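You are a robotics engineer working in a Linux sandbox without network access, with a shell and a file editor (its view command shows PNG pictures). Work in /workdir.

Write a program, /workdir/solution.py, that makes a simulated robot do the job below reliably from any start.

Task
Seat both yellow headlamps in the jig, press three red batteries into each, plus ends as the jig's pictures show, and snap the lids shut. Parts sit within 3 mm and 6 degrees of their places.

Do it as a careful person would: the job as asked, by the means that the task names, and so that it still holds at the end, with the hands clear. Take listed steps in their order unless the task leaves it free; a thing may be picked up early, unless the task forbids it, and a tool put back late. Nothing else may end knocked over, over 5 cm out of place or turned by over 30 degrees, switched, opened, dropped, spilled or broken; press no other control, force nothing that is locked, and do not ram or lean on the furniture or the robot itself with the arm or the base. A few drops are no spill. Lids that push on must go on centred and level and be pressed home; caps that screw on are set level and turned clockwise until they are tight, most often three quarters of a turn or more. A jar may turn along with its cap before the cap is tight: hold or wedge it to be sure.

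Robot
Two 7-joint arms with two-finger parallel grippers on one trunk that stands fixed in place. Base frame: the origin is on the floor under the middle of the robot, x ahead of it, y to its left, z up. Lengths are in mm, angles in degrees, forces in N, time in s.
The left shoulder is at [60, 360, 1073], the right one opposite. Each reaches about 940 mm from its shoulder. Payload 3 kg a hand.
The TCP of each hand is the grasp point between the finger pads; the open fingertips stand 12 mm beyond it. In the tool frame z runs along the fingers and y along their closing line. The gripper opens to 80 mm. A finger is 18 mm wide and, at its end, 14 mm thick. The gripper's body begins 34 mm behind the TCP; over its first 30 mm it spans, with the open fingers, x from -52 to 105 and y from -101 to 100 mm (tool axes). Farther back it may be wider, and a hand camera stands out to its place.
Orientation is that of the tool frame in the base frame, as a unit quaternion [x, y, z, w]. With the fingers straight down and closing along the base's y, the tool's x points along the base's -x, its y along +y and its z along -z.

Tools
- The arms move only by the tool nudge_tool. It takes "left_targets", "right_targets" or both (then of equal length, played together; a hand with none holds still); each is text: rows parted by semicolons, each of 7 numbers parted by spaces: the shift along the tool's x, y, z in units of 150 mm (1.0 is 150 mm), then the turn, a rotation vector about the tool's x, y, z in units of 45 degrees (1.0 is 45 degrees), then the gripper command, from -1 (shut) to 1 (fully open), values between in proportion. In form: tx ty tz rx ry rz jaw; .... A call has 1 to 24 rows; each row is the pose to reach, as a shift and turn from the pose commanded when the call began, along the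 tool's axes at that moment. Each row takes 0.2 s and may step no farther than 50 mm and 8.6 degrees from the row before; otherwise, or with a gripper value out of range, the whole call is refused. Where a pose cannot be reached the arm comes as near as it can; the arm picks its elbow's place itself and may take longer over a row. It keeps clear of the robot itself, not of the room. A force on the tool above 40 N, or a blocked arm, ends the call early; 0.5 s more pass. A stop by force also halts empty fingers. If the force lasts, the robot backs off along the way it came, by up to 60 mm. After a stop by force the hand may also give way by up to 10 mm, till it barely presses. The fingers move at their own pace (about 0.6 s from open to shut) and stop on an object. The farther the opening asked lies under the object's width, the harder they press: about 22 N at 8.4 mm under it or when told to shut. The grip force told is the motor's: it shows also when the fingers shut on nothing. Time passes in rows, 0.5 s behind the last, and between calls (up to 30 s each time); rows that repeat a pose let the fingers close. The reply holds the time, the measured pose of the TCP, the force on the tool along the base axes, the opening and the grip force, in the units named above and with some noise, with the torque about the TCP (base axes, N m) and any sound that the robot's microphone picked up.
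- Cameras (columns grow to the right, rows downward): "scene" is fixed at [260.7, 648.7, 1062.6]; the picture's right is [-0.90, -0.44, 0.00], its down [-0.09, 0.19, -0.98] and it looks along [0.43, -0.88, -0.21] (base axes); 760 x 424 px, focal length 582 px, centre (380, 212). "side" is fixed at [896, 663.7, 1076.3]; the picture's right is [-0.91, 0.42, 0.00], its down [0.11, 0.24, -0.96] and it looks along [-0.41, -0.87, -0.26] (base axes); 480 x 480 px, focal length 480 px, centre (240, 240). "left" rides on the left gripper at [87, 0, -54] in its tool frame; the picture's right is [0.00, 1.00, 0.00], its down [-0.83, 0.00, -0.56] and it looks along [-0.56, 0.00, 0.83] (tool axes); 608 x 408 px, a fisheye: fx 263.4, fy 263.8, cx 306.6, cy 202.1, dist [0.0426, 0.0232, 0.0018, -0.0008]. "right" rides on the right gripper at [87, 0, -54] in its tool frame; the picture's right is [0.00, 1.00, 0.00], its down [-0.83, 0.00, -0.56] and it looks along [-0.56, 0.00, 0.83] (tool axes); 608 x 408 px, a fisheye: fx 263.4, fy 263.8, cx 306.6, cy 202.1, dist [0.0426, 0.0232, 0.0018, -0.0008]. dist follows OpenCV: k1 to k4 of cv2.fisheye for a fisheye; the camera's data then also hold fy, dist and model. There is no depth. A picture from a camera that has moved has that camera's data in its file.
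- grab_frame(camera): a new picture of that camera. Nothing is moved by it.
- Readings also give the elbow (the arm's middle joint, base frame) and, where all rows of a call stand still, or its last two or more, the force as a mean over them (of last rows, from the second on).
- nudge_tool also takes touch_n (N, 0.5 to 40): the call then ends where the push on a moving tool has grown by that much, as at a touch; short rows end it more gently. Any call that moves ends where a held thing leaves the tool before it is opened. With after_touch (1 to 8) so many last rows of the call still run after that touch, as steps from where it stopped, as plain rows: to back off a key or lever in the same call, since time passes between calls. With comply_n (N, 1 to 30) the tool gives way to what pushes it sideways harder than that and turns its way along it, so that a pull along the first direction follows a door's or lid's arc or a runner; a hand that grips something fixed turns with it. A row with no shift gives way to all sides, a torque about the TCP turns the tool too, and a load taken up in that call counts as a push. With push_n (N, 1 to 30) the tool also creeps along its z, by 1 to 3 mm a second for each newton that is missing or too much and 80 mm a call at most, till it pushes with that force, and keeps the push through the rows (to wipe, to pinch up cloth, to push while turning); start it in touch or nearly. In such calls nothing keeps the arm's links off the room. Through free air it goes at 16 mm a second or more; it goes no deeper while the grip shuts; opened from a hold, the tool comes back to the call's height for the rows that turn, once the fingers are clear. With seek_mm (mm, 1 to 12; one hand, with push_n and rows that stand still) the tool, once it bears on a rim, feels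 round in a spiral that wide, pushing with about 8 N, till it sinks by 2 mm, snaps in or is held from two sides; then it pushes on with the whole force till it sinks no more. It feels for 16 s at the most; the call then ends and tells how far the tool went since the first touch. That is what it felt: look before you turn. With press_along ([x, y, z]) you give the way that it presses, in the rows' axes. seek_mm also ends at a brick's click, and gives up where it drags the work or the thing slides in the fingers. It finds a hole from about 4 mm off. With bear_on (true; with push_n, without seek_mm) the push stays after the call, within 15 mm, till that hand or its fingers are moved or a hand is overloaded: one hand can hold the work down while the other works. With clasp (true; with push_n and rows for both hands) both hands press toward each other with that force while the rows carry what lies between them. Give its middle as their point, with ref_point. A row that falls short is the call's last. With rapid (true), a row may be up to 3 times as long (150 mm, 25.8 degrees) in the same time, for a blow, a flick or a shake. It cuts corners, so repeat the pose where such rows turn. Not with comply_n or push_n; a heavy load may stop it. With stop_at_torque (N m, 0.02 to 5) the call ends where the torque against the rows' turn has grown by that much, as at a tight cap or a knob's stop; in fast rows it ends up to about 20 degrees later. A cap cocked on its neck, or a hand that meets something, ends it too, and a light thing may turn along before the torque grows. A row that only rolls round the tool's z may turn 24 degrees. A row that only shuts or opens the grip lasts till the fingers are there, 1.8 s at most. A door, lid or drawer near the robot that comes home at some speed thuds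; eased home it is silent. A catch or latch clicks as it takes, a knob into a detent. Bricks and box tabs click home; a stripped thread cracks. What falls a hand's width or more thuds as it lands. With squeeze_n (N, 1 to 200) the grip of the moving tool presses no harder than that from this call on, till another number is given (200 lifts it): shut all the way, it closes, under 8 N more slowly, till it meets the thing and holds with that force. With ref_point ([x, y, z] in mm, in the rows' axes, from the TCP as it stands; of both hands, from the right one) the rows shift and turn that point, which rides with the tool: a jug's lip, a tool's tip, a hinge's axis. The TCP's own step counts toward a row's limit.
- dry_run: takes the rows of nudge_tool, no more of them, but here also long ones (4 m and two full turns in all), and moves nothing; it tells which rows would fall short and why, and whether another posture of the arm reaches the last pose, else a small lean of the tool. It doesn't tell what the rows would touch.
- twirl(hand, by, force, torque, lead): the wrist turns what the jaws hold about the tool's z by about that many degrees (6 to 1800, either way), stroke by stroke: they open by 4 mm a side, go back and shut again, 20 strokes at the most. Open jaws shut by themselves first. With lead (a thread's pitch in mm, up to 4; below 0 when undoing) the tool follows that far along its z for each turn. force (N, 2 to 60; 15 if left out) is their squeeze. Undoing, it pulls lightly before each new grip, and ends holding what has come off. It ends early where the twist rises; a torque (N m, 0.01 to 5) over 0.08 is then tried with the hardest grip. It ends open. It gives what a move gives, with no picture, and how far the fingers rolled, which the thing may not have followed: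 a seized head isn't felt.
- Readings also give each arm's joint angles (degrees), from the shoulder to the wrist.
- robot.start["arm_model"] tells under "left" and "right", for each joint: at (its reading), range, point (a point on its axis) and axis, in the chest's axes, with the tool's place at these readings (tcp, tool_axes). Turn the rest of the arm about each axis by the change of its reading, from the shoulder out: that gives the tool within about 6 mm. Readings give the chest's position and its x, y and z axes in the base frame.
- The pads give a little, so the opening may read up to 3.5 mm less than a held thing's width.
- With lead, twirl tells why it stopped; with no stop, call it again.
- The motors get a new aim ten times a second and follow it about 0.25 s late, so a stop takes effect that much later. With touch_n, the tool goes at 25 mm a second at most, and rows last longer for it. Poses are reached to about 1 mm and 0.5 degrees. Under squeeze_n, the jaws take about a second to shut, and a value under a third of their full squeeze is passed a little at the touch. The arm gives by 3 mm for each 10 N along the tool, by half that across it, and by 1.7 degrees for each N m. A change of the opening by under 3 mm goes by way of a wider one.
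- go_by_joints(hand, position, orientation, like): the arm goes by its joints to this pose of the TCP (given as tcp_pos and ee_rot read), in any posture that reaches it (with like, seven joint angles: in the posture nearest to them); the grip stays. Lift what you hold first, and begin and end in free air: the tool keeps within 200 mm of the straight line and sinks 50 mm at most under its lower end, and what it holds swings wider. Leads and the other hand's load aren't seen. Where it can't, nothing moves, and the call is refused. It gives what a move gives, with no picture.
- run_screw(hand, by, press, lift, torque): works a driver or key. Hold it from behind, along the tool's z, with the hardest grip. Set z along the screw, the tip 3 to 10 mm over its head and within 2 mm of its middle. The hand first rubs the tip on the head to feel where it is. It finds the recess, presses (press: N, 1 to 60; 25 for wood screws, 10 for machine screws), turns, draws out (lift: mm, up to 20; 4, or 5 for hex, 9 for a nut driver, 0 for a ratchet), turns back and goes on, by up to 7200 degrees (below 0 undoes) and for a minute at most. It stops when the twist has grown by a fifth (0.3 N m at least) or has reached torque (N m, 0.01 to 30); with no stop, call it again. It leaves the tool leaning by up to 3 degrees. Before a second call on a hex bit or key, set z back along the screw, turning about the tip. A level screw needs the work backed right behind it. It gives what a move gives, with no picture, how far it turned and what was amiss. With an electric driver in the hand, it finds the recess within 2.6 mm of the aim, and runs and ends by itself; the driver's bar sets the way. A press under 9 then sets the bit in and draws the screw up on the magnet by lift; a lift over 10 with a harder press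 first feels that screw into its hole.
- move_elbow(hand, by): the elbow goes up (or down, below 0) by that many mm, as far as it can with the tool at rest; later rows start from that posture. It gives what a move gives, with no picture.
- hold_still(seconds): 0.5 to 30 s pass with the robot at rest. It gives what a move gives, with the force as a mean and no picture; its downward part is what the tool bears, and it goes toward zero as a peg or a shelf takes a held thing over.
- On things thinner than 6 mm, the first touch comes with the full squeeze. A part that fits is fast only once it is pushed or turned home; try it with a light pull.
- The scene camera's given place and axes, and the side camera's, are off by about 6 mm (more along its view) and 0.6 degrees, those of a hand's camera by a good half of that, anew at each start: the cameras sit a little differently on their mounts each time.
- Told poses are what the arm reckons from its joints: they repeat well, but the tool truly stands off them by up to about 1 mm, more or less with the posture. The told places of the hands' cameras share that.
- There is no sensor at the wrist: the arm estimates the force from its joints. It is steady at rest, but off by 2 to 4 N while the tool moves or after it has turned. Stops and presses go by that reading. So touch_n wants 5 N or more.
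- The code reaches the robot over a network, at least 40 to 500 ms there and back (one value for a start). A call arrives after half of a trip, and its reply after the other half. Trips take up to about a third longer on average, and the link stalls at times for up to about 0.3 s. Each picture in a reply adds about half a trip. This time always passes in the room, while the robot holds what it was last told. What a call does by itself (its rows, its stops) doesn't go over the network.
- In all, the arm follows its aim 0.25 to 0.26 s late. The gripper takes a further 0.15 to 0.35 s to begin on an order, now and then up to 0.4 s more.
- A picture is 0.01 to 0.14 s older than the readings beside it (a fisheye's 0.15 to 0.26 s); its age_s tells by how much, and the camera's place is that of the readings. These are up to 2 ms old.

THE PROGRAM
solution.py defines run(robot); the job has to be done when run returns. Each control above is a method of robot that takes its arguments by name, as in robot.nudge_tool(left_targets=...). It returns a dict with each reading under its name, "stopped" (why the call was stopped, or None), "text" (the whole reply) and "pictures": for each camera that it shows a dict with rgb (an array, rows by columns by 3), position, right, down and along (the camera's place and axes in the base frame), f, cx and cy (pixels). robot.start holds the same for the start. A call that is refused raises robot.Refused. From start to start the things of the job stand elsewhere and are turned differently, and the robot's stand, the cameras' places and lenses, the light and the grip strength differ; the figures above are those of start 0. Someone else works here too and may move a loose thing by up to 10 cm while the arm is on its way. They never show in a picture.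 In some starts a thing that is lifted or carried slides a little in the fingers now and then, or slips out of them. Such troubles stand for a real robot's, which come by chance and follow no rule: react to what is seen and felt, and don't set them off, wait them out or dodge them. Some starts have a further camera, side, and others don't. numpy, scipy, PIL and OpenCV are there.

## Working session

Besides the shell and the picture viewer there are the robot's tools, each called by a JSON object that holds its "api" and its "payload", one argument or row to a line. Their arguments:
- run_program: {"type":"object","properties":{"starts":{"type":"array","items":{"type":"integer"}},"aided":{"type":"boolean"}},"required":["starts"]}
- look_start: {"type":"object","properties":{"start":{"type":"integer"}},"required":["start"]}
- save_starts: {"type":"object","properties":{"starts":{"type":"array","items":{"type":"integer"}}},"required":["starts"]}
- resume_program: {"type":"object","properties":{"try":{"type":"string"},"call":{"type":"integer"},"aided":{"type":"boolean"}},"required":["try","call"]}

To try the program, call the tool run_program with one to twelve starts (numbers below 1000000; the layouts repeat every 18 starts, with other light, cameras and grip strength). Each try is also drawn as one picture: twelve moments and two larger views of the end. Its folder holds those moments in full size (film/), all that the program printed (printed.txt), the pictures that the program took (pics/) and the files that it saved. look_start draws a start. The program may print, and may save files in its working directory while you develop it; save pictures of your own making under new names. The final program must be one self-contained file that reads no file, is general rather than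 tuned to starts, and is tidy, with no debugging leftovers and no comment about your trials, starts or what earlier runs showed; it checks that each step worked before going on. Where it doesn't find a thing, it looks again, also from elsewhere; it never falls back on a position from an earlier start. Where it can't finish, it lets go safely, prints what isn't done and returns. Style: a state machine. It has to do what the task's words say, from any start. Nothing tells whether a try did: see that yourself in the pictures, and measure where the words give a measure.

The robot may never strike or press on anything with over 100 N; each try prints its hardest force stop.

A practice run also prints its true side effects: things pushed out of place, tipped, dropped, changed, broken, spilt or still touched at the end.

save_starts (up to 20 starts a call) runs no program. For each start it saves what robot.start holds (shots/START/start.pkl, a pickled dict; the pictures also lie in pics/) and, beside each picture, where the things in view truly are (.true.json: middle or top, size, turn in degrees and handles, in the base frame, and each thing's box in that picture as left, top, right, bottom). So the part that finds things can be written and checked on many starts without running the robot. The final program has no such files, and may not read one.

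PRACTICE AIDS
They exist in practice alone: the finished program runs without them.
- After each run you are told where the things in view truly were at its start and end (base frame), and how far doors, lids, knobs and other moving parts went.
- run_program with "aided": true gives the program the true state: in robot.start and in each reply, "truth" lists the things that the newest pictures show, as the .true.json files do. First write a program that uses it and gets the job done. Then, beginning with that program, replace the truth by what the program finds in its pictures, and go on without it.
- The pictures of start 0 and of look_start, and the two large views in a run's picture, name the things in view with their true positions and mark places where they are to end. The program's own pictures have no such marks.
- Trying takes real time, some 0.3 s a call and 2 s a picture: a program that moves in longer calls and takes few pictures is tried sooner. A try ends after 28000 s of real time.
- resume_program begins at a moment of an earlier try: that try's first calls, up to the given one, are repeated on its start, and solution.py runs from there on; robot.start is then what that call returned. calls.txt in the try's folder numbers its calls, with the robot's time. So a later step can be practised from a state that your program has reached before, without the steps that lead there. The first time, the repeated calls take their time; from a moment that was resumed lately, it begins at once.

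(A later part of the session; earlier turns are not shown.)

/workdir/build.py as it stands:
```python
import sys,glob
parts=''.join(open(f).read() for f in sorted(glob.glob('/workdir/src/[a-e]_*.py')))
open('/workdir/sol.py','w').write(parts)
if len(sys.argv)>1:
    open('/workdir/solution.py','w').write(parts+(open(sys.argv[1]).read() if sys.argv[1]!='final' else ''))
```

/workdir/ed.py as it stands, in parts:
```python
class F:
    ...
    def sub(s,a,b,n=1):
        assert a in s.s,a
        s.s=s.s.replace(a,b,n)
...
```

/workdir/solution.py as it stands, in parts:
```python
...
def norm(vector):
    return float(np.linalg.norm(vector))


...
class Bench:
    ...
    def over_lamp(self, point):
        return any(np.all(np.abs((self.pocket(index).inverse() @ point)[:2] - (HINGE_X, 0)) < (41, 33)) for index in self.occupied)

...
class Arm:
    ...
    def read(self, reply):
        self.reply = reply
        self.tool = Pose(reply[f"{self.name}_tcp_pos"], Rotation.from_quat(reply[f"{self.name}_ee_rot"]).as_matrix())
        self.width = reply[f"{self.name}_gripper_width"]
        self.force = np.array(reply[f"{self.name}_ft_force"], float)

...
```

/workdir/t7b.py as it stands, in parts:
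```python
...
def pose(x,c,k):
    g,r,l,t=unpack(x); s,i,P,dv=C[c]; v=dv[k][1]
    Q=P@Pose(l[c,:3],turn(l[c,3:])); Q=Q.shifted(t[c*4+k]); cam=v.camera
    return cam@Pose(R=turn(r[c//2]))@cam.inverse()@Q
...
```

```bash
cd /workdir && sed -n 300,620p src/e_job.py; cat hook.py; cat devhook.py; cat lg.sh ls.sh ed.py
```

```text
        """See the chosen thing and its neighbours from above, and plan the step."""
        thing, mark = self.thing, self.thing.middle()
        draft = self.plan(thing)
        hand, near = (draft.hand, draft.start()) if draft else (self.handy(mark), None)
        sight = turn(137 * thing.setbacks * Z) @ (0.35 * bool(thing.setbacks), 0, -1)
        self.last_view = self.look_at(hand, mark, 200 if thing.kind == "lamp" else 160, sight, near)
        thing.seen_from = math.inf
        if self.places("lamp"):
            self.notice(self.last_view, "lamp", 330)
        self.notice(self.last_view, "battery", 300)
        if thing not in self.loose or thing.seen_from == math.inf:
            print(f"A {thing.kind} is no longer where it was seen.")
            self.loose = [other for other in self.loose if other is not thing]
            return State.CHOOSE
        if norm((thing.middle() - mark)[:2]) > 20:
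            return State.LOOK
        self.settle(thing, [self.last_view])
        self.step = self.plan(thing)
        if not self.step:
            raise Setback(f"no arm can get at the {thing.kind}")
        return State.AIM

    def settle(self, thing, views):
        """A thing that seems to lie flat is fitted again at the height of the surface under it."""
        pose = thing.pose
        height = self.bench.floor(pose.p) + thing.rest_height()
        if pose.p[2] < height + 2.5 and angle_between(pose.R[:, 2], Z) < 6 and not self.bench.over_lamp(pose.p):
            flat = level(np.r_[pose.p[:2], height], pose.yaw())
            thing.pose, _ = thing.outline().refine(views, flat, np.r_[5, 5, 0, 0, 0, 8], reaches=(5, 3, 2))

    def aim(self):
        """Hover over the thing, measure it from this second place too, and plan again."""
        thing, step = self.thing, self.step
        self.use(step.hand)
        self.travel(step.start().shifted(HOVER * step.up()), step.opening())
        views = [self.arm.view(), self.last_view]
        pose, support = triangulate(thing.outline(), views, thing.pose)
        if support.min() < 0.4:
            raise Setback(f"the {thing.kind} is not where it was a moment ago")
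        thing.pose = pose if thing.kind == "lamp" else Pose(pose.p, upright(pose.R[:, 0]))
        self.settle(thing, views)
        if not self.planner(ignore=thing).confirms(step):
            self.step = self.plan(thing)
            if not self.step:
                raise Setback(f"no arm can get at the {thing.kind}")
            self.use(self.step.hand)
        self.travel(self.step.start().shifted(HOVER / 2 * self.step.up()), self.step.opening())
        return State.TOW if isinstance(self.step, Tow) else State.GRASP

    # ------------------------------------------------------------------------ handling things

    def tow(self):
        """Draw the thing into the open under the shut fingertips."""
        arm, step = self.arm, self.step
        print(f"Drawing a {step.thing.kind} clear of its neighbours.")
        if not arm.feel(step.start().shifted(-7 * Z)) or arm.tool.p[2] > step.start().p[2] + 3:
            raise Setback(f"the fingertips did not come down on the {step.thing.kind}")
        pressed = arm.tool.shifted(-1.8 * Z)
        arm.play([pressed] * 2)
        arm.play(arm.reach.line(pressed, pressed.shifted(step.stroke), 3.0), touch_n=14)
        arm.rise(HOVER)
        step.thing.pose = step.target
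        return State.LOOK

    def grasp(self):
        arm, step = self.arm, self.step
        arm.feel(step.start())
        if norm(arm.tool.p - step.start().p) > 2.2:
            raise Setback(f"the fingers met something on their way to the {step.thing.kind}")
        arm.set_jaw(0, squeeze_n=200)
        if not arm.holds(step.grip.width):
            raise Setback(f"the jaws closed to {arm.width:.0f} mm on the {step.thing.kind}")
        self.loose.remove(step.thing)
        arm.load = [step.thing.boxes(step.grip.held.inverse())]
        arm.rise(HOVER, step.up())
        return State.CARRY

    def carry(self):
        """Bring the load over its target, and measure both there."""
        arm, step = self.arm, self.step
        self.travel(step.end().shifted(HOVER * Z))
        view, pose = arm.view(), arm.tool @ step.grip.held.inverse()
        if not arm.holds(step.grip.width):
            raise Setback(f"the {step.thing.kind} is no longer held")
        if not step.place:
            self.notice(view.without(step.thing.boxes(pose) + margin(6)), "battery", 220)
            others = [thing.boxes() for thing in self.loose]
            if others and clearance(carried(step.end(), arm.body(step.grip.width + 8)), np.vstack(others)) < 1:
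                raise Setback("the chosen spot is taken")
            return State.SET_DOWN
        if overlook(step.grip.held) > 12 or step.thing.kind == "battery":
            pose, support = step.thing.outline().track(view, pose, SLIDES[step.thing.kind])
            if support < 0.35:
                raise Setback(f"the {step.thing.kind} has shifted in the fingers")
            step.grip = replace(step.grip, held=(pose if step.thing.kind == "lamp" else level(pose.p, pose.yaw())).inverse() @ arm.tool)
        view = view.without(step.thing.boxes(pose))
        if step.thing.kind == "battery":
            self.measure_seat(view, step.place[0])
        else:
            jig, support = jig_outline(self.polarity).track(view, self.bench.jig, np.r_[1.5, 1.5, 0, 0, 0, 0.2])
            self.bench.jig = jig if support > 0.35 else self.bench.jig
        step.target = self.target(step.place)
        return State.LAY_BATTERY if step.thing.kind == "battery" else State.SEAT_LAMP

    def lower(self, beyond, tolerance, seek=False):
        """Lower the load till it touches, or to a little beyond its target, and let go there."""
        arm, step, tool = self.arm, self.step, self.step.end()
        arm.move([tool.shifted(12 * Z)], step=12)
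        arm.feel(tool.shifted(-beyond * Z), 6, 2)
        if seek and arm.tool.p[2] > tool.p[2] + 1.5:
            arm.seek()
        if not arm.holds(step.grip.width):
            raise Setback(f"the {step.thing.kind} is no longer held")
        if arm.tool.p[2] > tool.p[2] + tolerance:
            raise Setback(f"the {step.thing.kind} stops {arm.tool.p[2] - tool.p[2]:.0f} mm too high")
        arm.set_jaw(step.grip.width + 8)
        arm.load = []
        step.thing.pose, step.thing.seen_from = step.target, math.inf
        self.loose.append(step.thing)
        arm.rise(HOVER + 8)

    def set_down(self):
        self.lower(3, 8)
        print(f"A {self.step.thing.kind} is moved to a handier spot.")
        return State.CHOOSE

    def seat_lamp(self):
        lamp, (pocket,) = self.step.thing, self.step.place
        self.lower(4, 3.5, seek=True)
        view = self.look_at(self.arm.name, lamp.middle(), 170)
        lamp.pose, support = OPEN_LAMP.track(view, self.bench.pocket(pocket), np.r_[2, 2, 2, 3, 3, 3])
        offset = self.bench.pocket(pocket).inverse() @ lamp.pose
        if support < 0.4 or np.abs(offset.p).max() > 3 or norm(turn_vector(offset.R)) > 5:
            raise Setback("the headlamp does not sit in its pocket")
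        self.seats[pocket] = Seat(lamp.pose)
        self.loose = [thing for thing in self.loose if thing is not lamp and self.places(thing.kind)]
        self.bench.occupied.add(pocket)
        self.measure_seat(view, pocket)
        print("A headlamp is seated.")
        return State.CHOOSE

    def lay_battery(self):
        pocket, slot = self.step.place
        self.lower(0, 2.5)
        self.loose.remove(self.step.thing)
        self.seats[pocket].laid.add(slot)
        self.seats[pocket].inspected = False
        return State.CHOOSE

    def inspect(self):
        """See which slots hold a battery the right way round, and whether any other lies about."""
        seat = self.seats[self.pocket]
        sight = turn(137 * (self.setbacks + seat.doubts) * Z) @ (0.35 * bool(seat.doubts), 0, -1)
        view = self.look_at(self.handy(seat.pose.p), seat.pose.p, 150, sight, jaw=max(self.arm.jaw, 30))
        self.measure_seat(view, self.pocket)
        seen = {slot for slot in SLOTS if self.shows_battery(view, (self.pocket, slot))}
        if seat.laid - seen and seat.doubts < 2:
            seat.doubts += 1
            return State.INSPECT
        seat.laid, seat.pressed, seat.inspected, seat.doubts = seen, seat.pressed & seen, True, 0
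        self.notice(view, "battery", 260)
        return State.CHOOSE

    def press(self, point, height, depth, force):
        """Press a point of the lamp at work with the shut fingertips; tells how far above it they stopped."""
        seat = self.seats[self.pocket]
        planner = self.planner(ignore=seat)
        options = {hand: planner.press(hand, arm.tool, seat.pose, point, height) for hand, arm in self.arms.items()}
        hand = min(options, key=lambda hand: options[hand][0] + 4 * (self.arms[hand] is not self.arm))
        tool = options[hand][1]
        if tool is None:
            raise Setback("no arm can press there")
        self.use(hand)
        if self.arm.jaw > 0:
            self.travel(tool.shifted((height + 15) * Z), 0)
        self.arm.move([tool.shifted(height * Z)], step=12)
        self.arm.feel(tool.shifted(-depth * Z), force, 2)
        gap, clicked = self.arm.tool.p[2] - tool.p[2], "click" in self.arm.reply["text"]
        self.arm.rise(HOVER + 8)
        return gap, clicked

    def press_battery(self):
        """Press a battery down near its minus end, where it rides on the spring."""
        seat = self.seats[self.pocket]
        slot = min(seat.laid - seat.pressed)
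        point = np.array([(slot - 1) * SLOT_PITCH - 1.5, -8 * self.polarity[self.pocket, slot], BATTERY_RADIUS - SLOT_DEPTH])
        gap, _ = self.press(point, 14, 7, 14)
        seat.inspected = False
        if gap > 1.8:
            raise Setback(f"the battery stands {gap:.0f} mm proud of its slot")
        seat.pressed.add(slot)
        print("A battery is pressed in.")
        return State.CHOOSE

    def swing_lid(self):
        """Turn the lid over in strokes; the hand turns with it so that the lamp is not lifted."""
        seat = self.seats[self.pocket]
        seat.closing, seat.inspected = True, False
        planner = self.planner(ignore=seat)
        ways = [(hand, yaw) for hand in self.arms for yaw in (180, 0)]
        hand, yaw = max(ways, key=lambda way: len(planner.lid_stroke(*way, seat.pose, seat.lid, LID_PRESS_ANGLE))
                        + 1.5 * (way[0] == self.handy(seat.pose.p)))
        self.use(hand)
        arm, beside = self.arm, False
        while seat.lid > LID_PRESS_ANGLE + 6:
            arc = planner.lid_stroke(hand, yaw, seat.pose, seat.lid, LID_PRESS_ANGLE)
            if len(arc) < 3:
                raise Setback("no arm can turn the lid")
            if beside:
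                arm.move(arc[:1])
            else:
                self.travel(arc[0].shifted((HOVER + 10) * Z), LID_OPENING)
                if arm.feel(arc[0]):
                    raise Setback("the fingers met something on their way to the lid")
            arm.set_jaw(0, squeeze_n=12)
            if not arm.holds(LAMP_LENGTH):
                raise Setback(f"the jaws closed to {arm.width:.0f} mm on the lid")
            if arm.play(arc[1:] + arc[-1:]):
                raise Setback("the lid does not turn freely")
            seat.lid, beside = seat.lid - 4 * (len(arc) - 1), True
            arm.set_jaw(LID_OPENING, squeeze_n=200)
        arm.rise(HOVER + 8)
        return State.CHECK_LID

    def snap_lid(self):
        """Press the lid down on its catch: it has to click or come fully home."""
        seat = self.seats[self.pocket]
        seat.inspected = False
        gap, clicked = self.press(np.array([-12, 0, LID_HEIGHT]), 30, 7, 16)
        seat.latched = clicked or gap < 0.5
        if not seat.latched:
            raise Setback(f"the lid stops {gap:.0f} mm short of its catch")
        return State.CHECK_LID

    def check_lid(self):
        """See from the side how far the lid stands open."""
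        seat = self.seats[self.pocket]
        hand = self.handy(seat.pose.p)
        side = -np.sign(self.arms[hand].reach.shoulder[1]) * (-1) ** seat.doubts
        view = self.look_at(hand, seat.pose @ (10, 0, 10), 170, seat.pose.R @ (0, side, -1.2))
        seat.lid = lid_angle(view, seat.pose)
        if seat.latched and seat.lid > 10 and not seat.doubts:
            seat.doubts += 1
            return State.CHECK_LID
        seat.latched = seat.shut = seat.latched and seat.lid <= 10
        seat.inspected, seat.doubts = True, 0
        if seat.shut:
            print("A lid is snapped shut.")
        return State.CHOOSE

    # ------------------------------------------------------------------------ setbacks and the end

    def recover(self):
        """Get the hand clear.  A load still held is tried again or put aside; all else is looked at anew."""
        arm, step = self.arm, self.step
        if not self.polarity:
            for arm in sorted(self.arms.values(), key=lambda arm: arm is not self.arm):
                arm.move([Pose(arm.reach.watch, attitude(30 * (self.setbacks % 3 - 1)))], 80)
            return State.LOCATE if self.setbacks < 6 else State.GIVE_UP
        if self.thing:
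            self.thing.setbacks += 1
        if arm.load and arm.holds(step.grip.width):
            self.back_off()
            if step.thing.setbacks % 2 == 0 or not step.place:
                self.step = self.stage(step.thing, [(0, step.hand, step.grip)]) or step
            return State.CARRY
        if arm.load:
            point = (arm.tool @ step.grip.held.inverse()).p
            step.thing.pose = level(np.r_[point[:2], self.bench.floor(point) + step.thing.rest_height()])
            self.loose.append(step.thing)
        self.let_go()
        for seat in self.seats.values():
            seat.inspected = seat.inspected and (len(seat.pressed) == len(SLOTS) or norm(seat.pose.p - arm.tool.p) > 150)
        return State.CHOOSE

    def back_off(self):
        """Rise clear of the things; an arm that has stalled also goes to rest for a fresh posture."""
        if clearance(carried(self.arm.tool, self.arm.body()), self.planner().roomy) < 14:
            self.arm.rise(HOVER)
        if self.stalled:
            self.park()

    def let_go(self):
        arm = self.arm
        arm.load = []
        if arm.jaw < arm.width - 3:
            arm.set_jaw(min(arm.width + 8, 80))
        self.back_off()

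    def give_up(self):
        """Lower whatever is still held till it touches, and let go."""
        if not self.polarity:
            return None
        if self.arm.load:
            self.arm.feel(self.arm.tool.shifted((self.bench.table.p[2] - self.arm.tool.p[2]) * Z))
        self.let_go()
        return State.FINISH

    def finish(self):
        for self.arm in self.arms.values():
            self.park()
        return None


def run(robot):
    Job(robot).run()


# ---- dev hook
import sys; sys.path.insert(0,'/workdir')
import devhook
devhook.install(globals())
import pickle,time,numpy as np
np.set_printoptions(precision=1,suppress=True,linewidth=200)
def install(G):
    Arm,Job,State,Outline=G['Arm'],G['Job'],G['State'],G['Outline']; norm=G['norm']; tv=G['turn_vector']
    log=open('log.txt','w'); ctx=dict(n=0,state='',job=None,truth=[],calls=0)
    def say(*a): print(*a,file=log,flush=True)
    def picture(self):
        r=self.robot.grab_frame(camera=self.name); ctx['n']+=1; ctx['calls']+=1; ctx['truth']=r.get('truth') or []
        d=dict(r['pictures'][self.name]); d.update(tcp=self.tool.p,R=self.tool.R,w=self.width,truth=ctx['truth'],mount=self.mount_error,hand=self.name,state=ctx['state'])
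        j=ctx['job']
        if j and j.bench: d.update(jig=(j.bench.jig.p,j.bench.jig.R),leaf=j.bench.leaflet and (j.bench.leaflet.p,j.bench.leaflet.R),seats={k:(s.pose.p,s.pose.R,s.lid) for k,s in j.seats.items()})
        pickle.dump(d,open('v%03d.pkl'%ctx['n'],'wb')); say('     pic v%03d'%ctx['n'])
        return r['pictures'][self.name]
    Arm.picture=picture
    oread=Arm.read
    def read(self,reply):
        oread(self,reply)
        if ctx['job']:
            ctx['calls']+=1
            ex=[l for l in reply['text'].split('\n') if l.startswith('heard') or 'reach' in l]
            lean,yaw,_=self.reach.split(self.tool)
            say('     #%d t=%.0f %s'%(ctx['calls'],reply['t'],self.name[0]),self.tool.p,'yaw %.0f lean %.0f'%(yaw,norm(lean)),'f',self.force,'w',self.width,'e%.0f'%reply[self.name+'_elbow'][1],(reply['stopped'] or '')[:90],ex or '')
    Arm.read=read
    otrack=Outline.track
    def track(self,view,expected,spread):
        pose,sup=otrack(self,view,expected,spread); D=expected.inverse()@pose
        name=[k for k in('RIM','OPEN_LAMP','BATTERY') if G[k] is self] or ['JIG']
        say('     track',name[0],pose.p,'d',D.p,tv(D.R),'sup %.2f'%sup,tr({'RIM':'winter headlamp','OPEN_LAMP':'winter headlamp','BATTERY':'lithium battery','JIG':'lamp jig'}[name[0]],pose.p)); return pose,sup
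    Outline.track=track
    def tr(name,p):
        c=[t for t in ctx['truth'] if t['name']==name]
        if not c: return ''
        t=min(c,key=lambda t:norm(np.array(t['centre'])-p)); return 'TRUE %s y%s t%s'%(t['centre'],t.get('yaw'),t.get('tilt'))
    otri=G['triangulate']
    def tri(o,v,p):
        q,s=otri(o,v,p); say('     tri',p.p,'->',q.p,'yaw %.0f tilt %.0f'%(q.yaw(),G['angle_between'](q.R[:,2],G['Z'])),s.round(2)*100,tr('lithium battery' if o.round_thing else 'winter headlamp',q.p)); return q,s
    G['triangulate']=tri
    olid=G['lid_angle']
    def lid(v,l):
        a=olid(v,l); say('     lid',a,[(t['centre'],t['now']) for t in ctx['truth'] if t['name']=='winter headlamp lid']); return a
    G['lid_angle']=lid
    opa=G['plus_ahead']
    def pa(v,b):
        a=opa(v,b); say('     plus %.2f'%a); return a
    G['plus_ahead']=pa
    oseek=Arm.seek
    def seek(self):
        oseek(self); say('     seek',[l for l in self.reply['text'].split('\n') if ':' not in l[:22] or 'seek' in l])
    Arm.seek=seek
    oplan=Job.plan
    def plan(self,th):
        pickle.dump(dict(jig=(self.bench.jig.p,self.bench.jig.R),leaf=(self.bench.leaflet.p,self.bench.leaflet.R),pol=self.polarity,hand=self.arm.name,k=self.loose.index(th),
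            loose=[(t.kind,t.pose.p,t.pose.R,t.setbacks) for t in self.loose],seats={k:(s.pose.p,s.pose.R,s.lid,s.laid) for k,s in self.seats.items()}),open('plan%03d.pkl'%ctx['n'],'wb'))
        t0=time.process_time(); s=oplan(self,th)
        if s is None: say('     plan NONE')
        elif isinstance(s,G['Tow']): say('     plan tow',s.hand,s.stroke,'%.1fs'%(time.process_time()-t0))
        else: say('     plan',s.hand,s.grip.style,'open %.0f'%s.grip.opening,s.place or s.target.p,'cost %.1f'%s.cost,'%.1fs'%(time.process_time()-t0))
        return s
    Job.plan=plan
    import sys,types,copy,os
    m=types.ModuleType('sol'); sys.modules['sol']=m
    for k in('Pose','Bench','Thing','Seat'): G[k].__module__='sol'; setattr(m,k,G[k])
    def save(j):
        d={k:v for k,v in j.__dict__.items() if k not in('robot','arms','arm','last_view','step','thing')}
        d['_arms']={n:(a.jaw,a.mount_error) for n,a in j.arms.items()}; d['_arm']=j.arm.name; d['_n']=ctx['n']
        pickle.dump(d,open('job%03d.pkl'%ctx['calls'],'wb'))
    if G.get('RESUME'):
        run_,call=G['RESUME']; oinit=Job.__init__
        def init(self,robot):
            st=run_.split('start')[1]; robot.start.setdefault('arm_model',pickle.load(open('/workdir/shots/%d/start.pkl'%(int(st)%18),'rb'))['arm_model']); oinit(self,robot)
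        def locate(self):
            d=pickle.load(open('/workdir/runs/%s/job%03d.pkl'%(run_,call),'rb')); ctx['calls']=call; ctx['n']=d.pop('_n')
            for n,(jaw,me) in d.pop('_arms').items(): self.arms[n].jaw,self.arms[n].mount_error=jaw,me
            self.arm=self.arms[d.pop('_arm')]; self.__dict__.update(d); return State.CHOOSE
        Job.__init__,Job.locate=init,locate
    G['say']=say
    def wrap(name):
        f=getattr(Job,name)
        def g(self):
            ctx['job']=self; ctx['state']=name
            if name=='choose': save(self)
            if name=='choose': say('choose@%d'%ctx['calls'],[(t.kind[0],*t.pose.p.round().astype(int).tolist(),t.setbacks) for t in self.loose])
            else: say(name, self.thing.pose.p if name=='look' else '')
            try: return f(self)
            except Exception as e:
                say('  !!',repr(e)); raise
        setattr(Job,name,g)
    for s in State: wrap(s.value)
#!/bin/bash
# lg.sh run from to
sed -n "${2:-1},${3:-9999}p" /workdir/runs/$1/log.txt | grep -v "pic v" | sed 's/ \+/ /g; s/stopped in row.*as was asked.*/TOUCH/' | cut -c1-${4:-170}
#!/bin/bash
# ls.sh run pattern before after width : compact context round a pattern
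sed 's/ \+/ /g; s/stopped in row.*as was asked.*/TOUCH/; s/\[ /[/g; s/ \]/]/g' /workdir/runs/$1/log.txt | awk '/pic v/{p=$2; next} {if(p){$0=p $0; p=""} print}' | grep -n -E -B${3:-0} -A${4:-0} "$2" | grep -v "^--" | cut -c1-${5:-160}
class F:
    def __init__(s,n): s.p='/workdir/src/'+{'a':'a_geometry','b':'b_vision','c':'c_planning','d':'d_arm','e':'e_job'}[n]+'.py'; s.s=open(s.p).read()
    def __enter__(s): return s
    def __exit__(s,t,*a):
        if t is None: open(s.p,'w').write(s.s)
    def sub(s,a,b,n=1):
        assert a in s.s,a
        s.s=s.s.replace(a,b,n)
    def between(s,a,b,new):
        i=s.s.index(a); j=s.s.index(b,i); s.s=s.s[:i]+new+s.s[j:]
```

```bash
cd /workdir && cat > e1.py <<'E'
from ed import F
with F('e') as f:
    f.sub('''                     if all(norm(pose.p - seat.pose.p) > 20 for seat in self.seats.values())]''',
          '''                     if all(norm(pose.p - seat.pose.p) > 20 for seat in self.seats.values()) and not self.bench.over_lamp(pose.p)]''')
E
python e1.py; python build.py final; python -c "import ast;ast.parse(open('solution.py').read())"; grep -c devhook solution.py
```

```text
0
```

{"api": "run_program", "payload": {
  "starts": [4]
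}}

```text
start 4: the program ran to its end; ended at 467 s after 262 calls; force stops 0; side effects: none; picture: runs/021_start4/film.png
truly, at the start (base frame, mm): winter headlamp middle [644.0, 279.0, 756.0], turned 63.0 degrees; lithium battery middle [661.0, -298.0, 745.0], turned -28.0 degrees; lithium battery middle [563.0, 53.0, 745.0], turned -176.0 degrees; lithium battery middle [600.0, -120.0, 745.0], turned 82.0 degrees; winter headlamp middle [823.0, 258.0, 759.0], turned -159.0 degrees; lithium battery middle [705.0, -159.0, 756.0], turned 142.0 degrees; lithium battery middle [601.0, -266.0, 745.0], turned -51.0 degrees; lithium battery middle [623.0, -175.0, 756.0], turned 53.0 degrees; headlamp button middle [625.0, 289.0, 755.0], slid to -0.0 (shut 0.0, open 2.0); winter headlamp lid middle [682.0, 262.0, 763.0], turned to 180.0 degrees (shut 0.0, open 180.0); winter headlamp lid middle [807.0, 296.0, 752.0], turned to 179.7 degrees (shut 0.0, open 180.0); lamp jig middle [718.0, 20.0, 762.0], turned -90.0 degrees; lamp kit board middle [725.0, 0.0, 751.0], turned -90.0 degrees
truly, at the end (base frame, mm): winter headlamp middle [735.0, 71.0, 777.0], turned 89.0 degrees; lithium battery middle [748.0, 71.0, 782.0], turned 89.0 degrees; lithium battery middle [748.0, -28.0, 782.0], turned 90.0 degrees; lithium battery middle [724.0, -28.0, 782.0], turned 90.0 degrees; winter headlamp middle [736.0, -29.0, 777.0], turned 90.0 degrees; lithium battery middle [736.0, -30.0, 782.0], turned -90.0 degrees; lithium battery middle [724.0, 72.0, 782.0], turned 89.0 degrees; lithium battery middle [735.0, 70.0, 782.0], turned -91.0 degrees
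truly, parts that move: headlamp button slides from 0 (shut) to 2 (open) mm: -0 at the start, -0 to -0 on the way, -0 at the end; winter headlamp lid turns from 0 (shut) to 180 (open) degrees: 180 at the start, 180 to 180 on the way, 180 at the end; winter headlamp lid turns from 0 (shut) to 180 (open) degrees: 179.7 at the start, 179.7 to 179.8 on the way, 179.8 at the end; battery contact spring slides from 0 (shut) to 3 (open) mm: -0 at the start, -0 to 1.6 on the way, 1.4 at the end; winter headlamp lid turns from 0 (shut) to 180 (open) degrees: 180 at the start, -0 to 180 on the way, -0 at the end; winter headlamp lid turns from 0 (shut) to 180 (open) degrees: 179.8 at the start, 179.8 to 179.8 on the way, 179.8 at the end; winter headlamp lid turns from 0 (shut) to 180 (open) degrees: 180 at the start, -0 to 180 on the way, -0 at the end; winter headlamp lid turns from 0 (shut) to 180 (open) degrees: 180 at the start, 180 to 180 on the way, 180 at the end
A lamp is no longer where it was seen.
A headlamp is seated.
A headlamp is seated.
A battery is moved to a handier spot.
A battery is pressed in.
A battery is pressed in.
A battery is pressed in.
A battery is pressed in.
Setback in PRESS_BATTERY: the battery stands 2 mm proud of its slot
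A battery is pressed in.
A battery is pressed in.
A lid is snapped shut.
A lid is snapped shut.
Both headlamps are loaded and shut.
```

View /workdir/runs/021_start4/film.png

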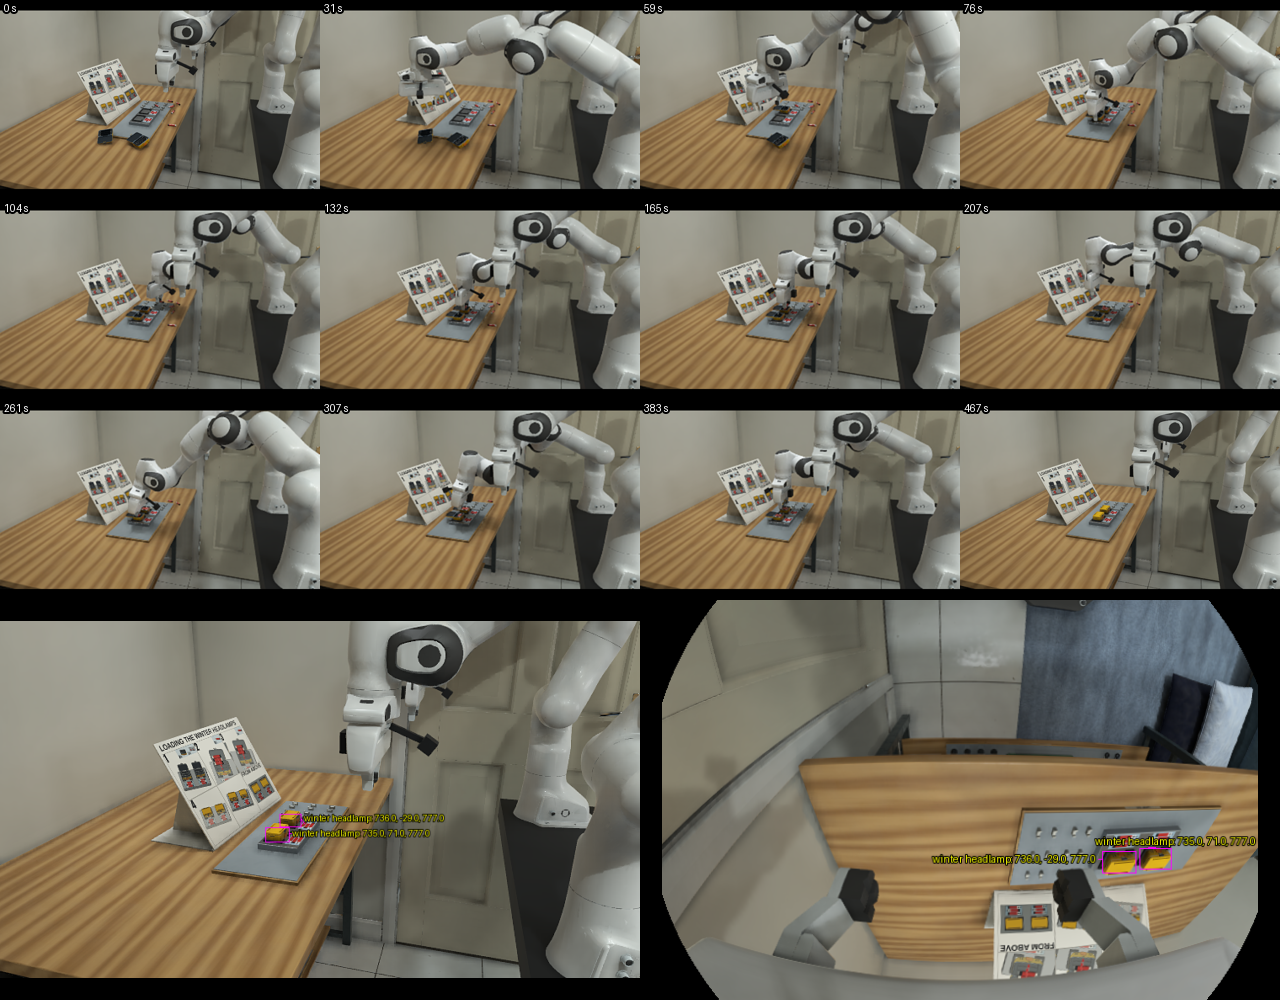

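```bash
cd /workdir; ls runs/021_start4 runs/021_start4/film; ls runs/021_start4/pics | wc -l; sed -n 1,5p runs/021_start4/calls.txt
```

```text
runs/021_start4:
calls.txt
film
film.png
pics
printed.txt
solution.py

runs/021_start4/film:
00_0s.png
01_31s.png
02_59s.png
03_76s.png
04_104s.png
05_132s.png
06_165s.png
07_207s.png
08_261s.png
09_307s.png
10_383s.png
11_467s.png
110
1 0.1 s grab_frame
2 0.3 s grab_frame
3 2.5 s go_by_joints
4 5.2 s nudge_tool
5 5.3 s grab_frame
```

```bash
cd /workdir && python build.py hook.py
```

```text
(no output)
```

{"api": "run_program", "payload": {
  "starts": [5,6,7,8],
  "aided": true
}}

```text
start 5: the program ran to its end; ended at 595 s after 340 calls; force stops 0; side effects: none; picture: runs/022_start5/film.png
truly, at the start (base frame, mm): winter headlamp middle [653.0, 227.0, 761.0], turned 116.0 degrees; lithium battery middle [580.0, 50.0, 745.0], turned 147.0 degrees; lithium battery middle [823.0, -212.0, 756.0], turned -98.0 degrees; lithium battery middle [702.0, -262.0, 745.0], turned 5.0 degrees; winter headlamp middle [792.0, 260.0, 758.0], turned 13.0 degrees; lithium battery middle [644.0, -272.0, 745.0], turned 1.0 degrees; lithium battery middle [621.0, -94.0, 756.0], turned 23.0 degrees; lithium battery middle [818.0, -19.0, 756.0], turned -166.0 degrees; headlamp button middle [634.0, 218.0, 760.0], slid to -0.0 (shut 0.0, open 2.0); winter headlamp lid middle [690.0, 245.0, 768.0], turned to 180.0 degrees (shut 0.0, open 180.0); lamp jig middle [718.0, 20.0, 762.0], turned -90.0 degrees; lamp kit board middle [725.0, 0.0, 751.0], turned -90.0 degrees; winter headlamp lid middle [802.0, 225.0, 779.0], turned to 180.0 degrees (shut 0.0, open 180.0); headlamp button middle [786.0, 278.0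, 749.0], slid to -0.0 (shut 0.0, open 2.0)
truly, at the end (base frame, mm): winter headlamp middle [736.0, -30.0, 777.0], turned 90.0 degrees; lithium battery middle [736.0, 69.0, 782.0], turned -90.0 degrees; lithium battery middle [736.0, -31.0, 782.0], turned -90.0 degrees; lithium battery middle [747.0, -29.0, 782.0], turned 90.0 degrees; winter headlamp middle [736.0, 69.0, 777.0], turned 90.0 degrees; lithium battery middle [724.0, 70.0, 782.0], turned 90.0 degrees; lithium battery middle [724.0, -29.0, 782.0], turned 90.0 degrees; lithium battery middle [818.0, -19.0, 756.0], turned -167.0 degrees
truly, parts that move: headlamp button slides from 0 (shut) to 2 (open) mm: -0 at the start, -0 to -0 on the way, -0 at the end; winter headlamp lid turns from 0 (shut) to 180 (open) degrees: 180 at the start, 180 to 180 on the way, 180 at the end; winter headlamp lid turns from 0 (shut) to 180 (open) degrees: 180 at the start, 180 to 180 on the way, 180 at the end; battery contact spring slides from 0 (shut) to 3 (open) mm: -0 at the start, -0 to 1.6 on the way, 1.4 at the end; winter headlamp lid turns from 0 (shut) to 180 (open) degrees: 180 at the start, 180 to 180 on the way, 180 at the end; winter headlamp lid turns from 0 (shut) to 180 (open) degrees: 180 at the start, 180 to 180 on the way, 180 at the end; winter headlamp lid turns from 0 (shut) to 180 (open) degrees: 180 at the start, 180 to 180 on the way, 180 at the end; winter headlamp lid turns from 0 (shut) to 180 (open) degrees: 180 at the start, 180 to 180 on the way, 180 at the end
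 headlamp is seated.
A battery is pressed in.
A battery is no longer where it was seen.
A battery is pressed in.
A battery is no longer where it was seen.
A battery is pressed in.
A battery is no longer where it was seen.
Drawing a battery clear of its neighbours.
A battery is pressed in.
A battery is pressed in.
Setback in LOOK: no arm can get at the battery
A battery is no longer where it was seen.
Setback in LOOK: no arm can get at the battery
A battery is no longer where it was seen.
Setback in LOOK: no arm can get at the battery
Setback in LOOK: no arm can get at the battery
A battery is no longer where it was seen.
Setback in LOOK: no arm can get at the battery
Setback in LOOK: no arm can get at the battery
A battery is no longer where it was seen.
Setback in LOOK: no arm can get at the battery
A battery is no longer where it was seen.
Setback in LOOK: no arm can get at the battery
A battery is no longer where it was seen.
Setback in LOOK: no arm can get at the battery
Setback in LOOK: no arm can get at the battery
A battery is no longer where it was seen.
Setback in LOOK: no arm can get at the battery
Setback in LOOK: no arm can get at the battery
A battery is no longer where it was seen.
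Setback in LOOK: no arm can get at the battery
A battery is no longer where it was seen.
Setback in LOOK: no arm can get at the battery
A battery is no longer where it was seen.
Setback in LOOK: no arm can get at the battery
A battery is no longer where it was seen.
Setback in LOOK: no arm can get at the battery
Setback in LOOK: no arm can get at the battery
Setback in LOOK: no arm can get at the battery
Setback in LOOK: no arm can get at the battery
A battery is no longer where it was seen.
Setback in LOOK: no arm can get at the battery
Setback in LOOK: no arm can get at the battery
Setback in LOOK: no arm can get at the battery
A battery is no longer where it was seen.
Setback in LOOK: no arm can get at the battery
Setback in LOOK: no arm can get at the battery
A battery is no longer where it was seen.
Setback in LOOK: no arm can get at the battery
A battery is no longer where it was seen.
Setback in LOOK: no arm can get at the battery
A battery is no longer where it was seen.
Setback in LOOK: no arm can get at the battery
Setback in LOOK: no arm can get at the battery
A battery is no longer where it was seen.
Setback in LOOK: no arm can get at the battery
Not done: the right headlamp's lid is not shut; the left headlamp holds only 2 seated batteries and is open

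start 6: the program ran to its end; ended at 630 s after 272 calls; force stops 0; side effects: none; picture: runs/022_start6/film.png
truly, at the start (base frame, mm): winter headlamp middle [777.0, 277.0, 750.0], turned -169.0 degrees; lithium battery middle [586.0, 161.0, 745.0], turned -147.0 degrees; lithium battery middle [591.0, -82.0, 745.0], turned 75.0 degrees; lithium battery middle [819.0, -126.0, 756.0], turned -105.0 degrees; winter headlamp middle [646.0, 286.0, 751.0], turned -119.0 degrees; lithium battery middle [746.0, -297.0, 745.0], turned 158.0 degrees; lithium battery middle [821.0, -262.0, 745.0], turned 9.0 degrees; lithium battery middle [739.0, -230.0, 756.0], turned -103.0 degrees; winter headlamp lid middle [610.0, 306.0, 757.0], turned to 180.0 degrees (shut 0.0, open 180.0); winter headlamp lid middle [769.0, 317.0, 757.0], turned to 180.0 degrees (shut 0.0, open 180.0); headlamp button middle [781.0, 256.0, 749.0], slid to -0.0 (shut 0.0, open 2.0); lamp jig middle [717.0, 20.0, 762.0], turned -90.0 degrees; lamp kit board middle [725.0, 0.0, 751.0], turned -90.0 degrees
truly, at the end (base frame, mm): winter headlamp middle [736.0, 70.0, 777.0], turned 89.0 degrees; lithium battery middle [735.0, -32.0, 782.0], turned -91.0 degrees; lithium battery middle [748.0, -30.0, 782.0], turned 89.0 degrees; lithium battery middle [724.0, -30.0, 782.0], turned 89.0 degrees; winter headlamp middle [736.0, -31.0, 777.0], turned 89.0 degrees; lithium battery middle [748.0, 71.0, 782.0], turned 89.0 degrees; lithium battery middle [724.0, 71.0, 782.0], turned 89.0 degrees; lithium battery middle [736.0, 69.0, 782.0], turned -91.0 degrees
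truly, parts that move: winter headlamp lid turns from 0 (shut) to 180 (open) degrees: 180 at the start, 180 to 180 on the way, 180 at the end; winter headlamp lid turns from 0 (shut) to 180 (open) degrees: 180 at the start, 180 to 180 on the way, 180 at the end; headlamp button slides from 0 (shut) to 2 (open) mm: -0 at the start, -0 to -0 on the way, -0 at the end; battery contact spring slides from 0 (shut) to 3 (open) mm: -0 at the start, -0 to 1.6 on the way, 1.4 at the end; winter headlamp lid turns from 0 (shut) to 180 (open) degrees: 180 at the start, 180 to 180 on the way, 180 at the end; winter headlamp lid turns from 0 (shut) to 180 (open) degrees: 180 at the start, -0 to 180 on the way, -0 at the end; winter headlamp lid turns from 0 (shut) to 180 (open) degrees: 180 at the start, -0 to 180 on the way, -0 at the end; winter headlamp lid turns from 0 (shut) to 180 (open) degrees: 180 at the start, 180 to 180 on the way, 180 at the end
A battery is moved to a handier spot.
A headlamp is seated.
A headlamp is seated.
A battery is moved to a handier spot.
A battery is pressed in.
A battery is pressed in.
A battery is pressed in.
A battery is pressed in.
A battery is pressed in.
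A battery is pressed in.
A lid is snapped shut.
A lid is snapped shut.
Both headlamps are loaded and shut.

start 7: the program ran to its end; ended at 629 s after 299 calls; force stops 0; side effects: none; picture: runs/022_start7/film.png
truly, at the start (base frame, mm): winter headlamp middle [617.0, 80.0, 761.0], turned 46.0 degrees; lithium battery middle [623.0, -74.0, 756.0], turned 25.0 degrees; lithium battery middle [825.0, -304.0, 756.0], turned 75.0 degrees; lithium battery middle [712.0, 56.0, 756.0], turned -33.0 degrees; winter headlamp middle [804.0, 96.0, 761.0], turned 177.0 degrees; lithium battery middle [637.0, -194.0, 756.0], turned -61.0 degrees; lithium battery middle [590.0, -185.0, 745.0], turned 54.0 degrees; lithium battery middle [770.0, -389.0, 745.0], turned -110.0 degrees; headlamp button middle [602.0, 95.0, 760.0], slid to -0.0 (shut 0.0, open 2.0); winter headlamp lid middle [646.0, 51.0, 768.0], turned to 180.0 degrees (shut 0.0, open 180.0); winter headlamp lid middle [806.0, 137.0, 768.0], turned to 180.0 degrees (shut 0.0, open 180.0); lamp jig middle [718.0, -80.0, 762.0], turned -90.0 degrees; lamp kit board middle [725.0, -100.0, 751.0], turned -90.0 degrees
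truly, at the end (base frame, mm): winter headlamp middle [735.0, -131.0, 777.0], turned 89.0 degrees; lithium battery middle [725.0, -29.0, 782.0], turned 90.0 degrees; lithium battery middle [748.0, -29.0, 782.0], turned 90.0 degrees; lithium battery middle [736.0, -31.0, 782.0], turned -90.0 degrees; winter headlamp middle [736.0, -30.0, 777.0], turned 90.0 degrees; lithium battery middle [736.0, -132.0, 782.0], turned -91.0 degrees; lithium battery middle [748.0, -130.0, 782.0], turned 89.0 degrees; lithium battery middle [724.0, -130.0, 782.0], turned 89.0 degrees; battery contact spring middle [723.0, -155.0, 784.0], slid to 1.4 (shut 0.0, open 3.0); headlamp button middle [714.0, -131.0, 776.0], slid to -0.0 (shut 0.0, open 2.0); winter headlamp lid middle [735.0, -131.0, 792.0], turned to -0.0 degrees (shut 0.0, open 180.0); battery contact spring middle [747.0, -156.0, 784.0], slid to 1.4 (shut 0.0, open 3.0); battery contact spring middle [736.0, -107.0, 784.0], slid to 1.4 (shut 0.0, open 3.0)
truly, parts that move: headlamp button slides from 0 (shut) to 2 (open) mm: -0 at the start, -0 to -0 on the way, -0 at the end; winter headlamp lid turns from 0 (shut) to 180 (open) degrees: 180 at the start, 180 to 180 on the way, 180 at the end; winter headlamp lid turns from 0 (shut) to 180 (open) degrees: 180 at the start, 180 to 180 on the way, 180 at the end; winter headlamp lid turns from 0 (shut) to 180 (open) degrees: 180 at the start, -0 to 180 on the way, -0 at the end; battery contact spring slides from 0 (shut) to 3 (open) mm: -0 at the start, -0 to 1.6 on the way, 1.4 at the end; winter headlamp lid turns from 0 (shut) to 180 (open) degrees: 180 at the start, 180 to 180 on the way, 180 at the end; winter headlamp lid turns from 0 (shut) to 180 (open) degrees: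 180 at the start, 180 to 180 on the way, 180 at the end; winter headlamp lid turns from 0 (shut) to 180 (open) degrees: 180 at the start, 180 to 180 on the way, 180 at the end
A lamp is no longer where it was seen.
A headlamp is seated.
A headlamp is seated.
A battery is pressed in.
A battery is no longer where it was seen.
A battery is pressed in.
A battery is pressed in.
A battery is no longer where it was seen.
A battery is pressed in.
A battery is pressed in.
Setback in GRASP: the fingers met something on their way to the battery
Setback in GRASP: the fingers met something on their way to the battery
Setback in GRASP: the fingers met something on their way to the battery
Setback in GRASP: the fingers met something on their way to the battery
Setback in AIM: the battery is not where it was a moment ago
Setback in GRASP: the fingers met something on their way to the battery
A battery is pressed in.
A lid is snapped shut.
A lid is snapped shut.
Both headlamps are loaded and shut.

start 8: the program ran to its end; ended at 640 s after 308 calls; force stops 0; side effects: none; picture: runs/022_start8/film.png
truly, at the start (base frame, mm): winter headlamp middle [654.0, 170.0, 761.0], turned 46.0 degrees; lithium battery middle [560.0, -68.0, 745.0], turned 76.0 degrees; lithium battery middle [584.0, 1.0, 745.0], turned -92.0 degrees; lithium battery middle [604.0, -64.0, 751.0], turned 163.0 degrees; winter headlamp middle [791.0, 193.0, 761.0], turned 24.0 degrees; lithium battery middle [588.0, -115.0, 745.0], turned 20.0 degrees; lithium battery middle [825.0, -296.0, 756.0], turned -179.0 degrees; lithium battery middle [590.0, -178.0, 745.0], turned 72.0 degrees; headlamp button middle [639.0, 185.0, 760.0], slid to -0.0 (shut 0.0, open 2.0); winter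 headlamp lid middle [684.0, 141.0, 768.0], turned to 180.0 degrees (shut 0.0, open 180.0); headlamp button middle [782.0, 212.0, 760.0], slid to -0.0 (shut 0.0, open 2.0); battery contact spring middle [775.0, 173.0, 768.0], slid to -0.0 (shut 0.0, open 3.0); winter headlamp lid middle [808.0, 155.0, 768.0], turned to 180.0 degrees (shut 0.0, open 180.0); lamp jig middle [718.0, -30.0, 762.0], turned -90.0 degrees; lamp kit board middle [725.0, -50.0, 751.0], turned -90.0 degrees
truly, at the end (base frame, mm): winter headlamp middle [724.0, 19.0, 777.0], turned 94.0 degrees; lithium battery middle [731.0, -81.0, 782.0], turned -86.0 degrees; lithium battery middle [724.0, 19.0, 782.0], turned -86.0 degrees; lithium battery middle [712.0, 19.0, 782.0], turned 94.0 degrees; winter headlamp middle [731.0, -80.0, 777.0], turned 94.0 degrees; lithium battery middle [736.0, 21.0, 782.0], turned 94.0 degrees; lithium battery middle [719.0, -80.0, 782.0], turned 94.0 degrees; lithium battery middle [743.0, -78.0, 782.0], turned 94.0 degrees; battery contact spring middle [721.0, -105.0, 784.0], slid to 1.4 (shut 0.0, open 3.0)
truly, parts that move: headlamp button slides from 0 (shut) to 2 (open) mm: -0 at the start, -0 to -0 on the way, -0 at the end; winter headlamp lid turns from 0 (shut) to 180 (open) degrees: 180 at the start, 180 to 180 on the way, 180 at the end; battery contact spring slides from 0 (shut) to 3 (open) mm: -0 at the start, -0 to 1.6 on the way, 1.4 at the end; winter headlamp lid turns from 0 (shut) to 180 (open) degrees: 180 at the start, 180 to 180 on the way, 180 at the end; winter headlamp lid turns from 0 (shut) to 180 (open) degrees: 180 at the start, -0 to 180 on the way, -0 at the end; winter headlamp lid turns from 0 (shut) to 180 (open) degrees: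 180 at the start, 180 to 180 on the way, 180 at the end; winter headlamp lid turns from 0 (shut) to 180 (open) degrees: 180 at the start, 180 to 180 on the way, 180 at the end; winter headlamp lid turns from 0 (shut) to 180 (open) degrees: 180 at the start, 180 to 180 on the way, 180 at the end
Setback in SEAT_LAMP: the headlamp does not sit in its pocket
A headlamp is seated.
Setback in SEAT_LAMP: the headlamp does not sit in its pocket
A headlamp is seated.
A battery is pressed in.
A battery is moved to a handier spot.
A battery is pressed in.
A battery is moved to a handier spot.
A battery is pressed in.
A battery is pressed in.
A battery is pressed in.
A battery is pressed in.
A lid is snapped shut.
A lid is snapped shut.
Both headlamps are loaded and shut.
```

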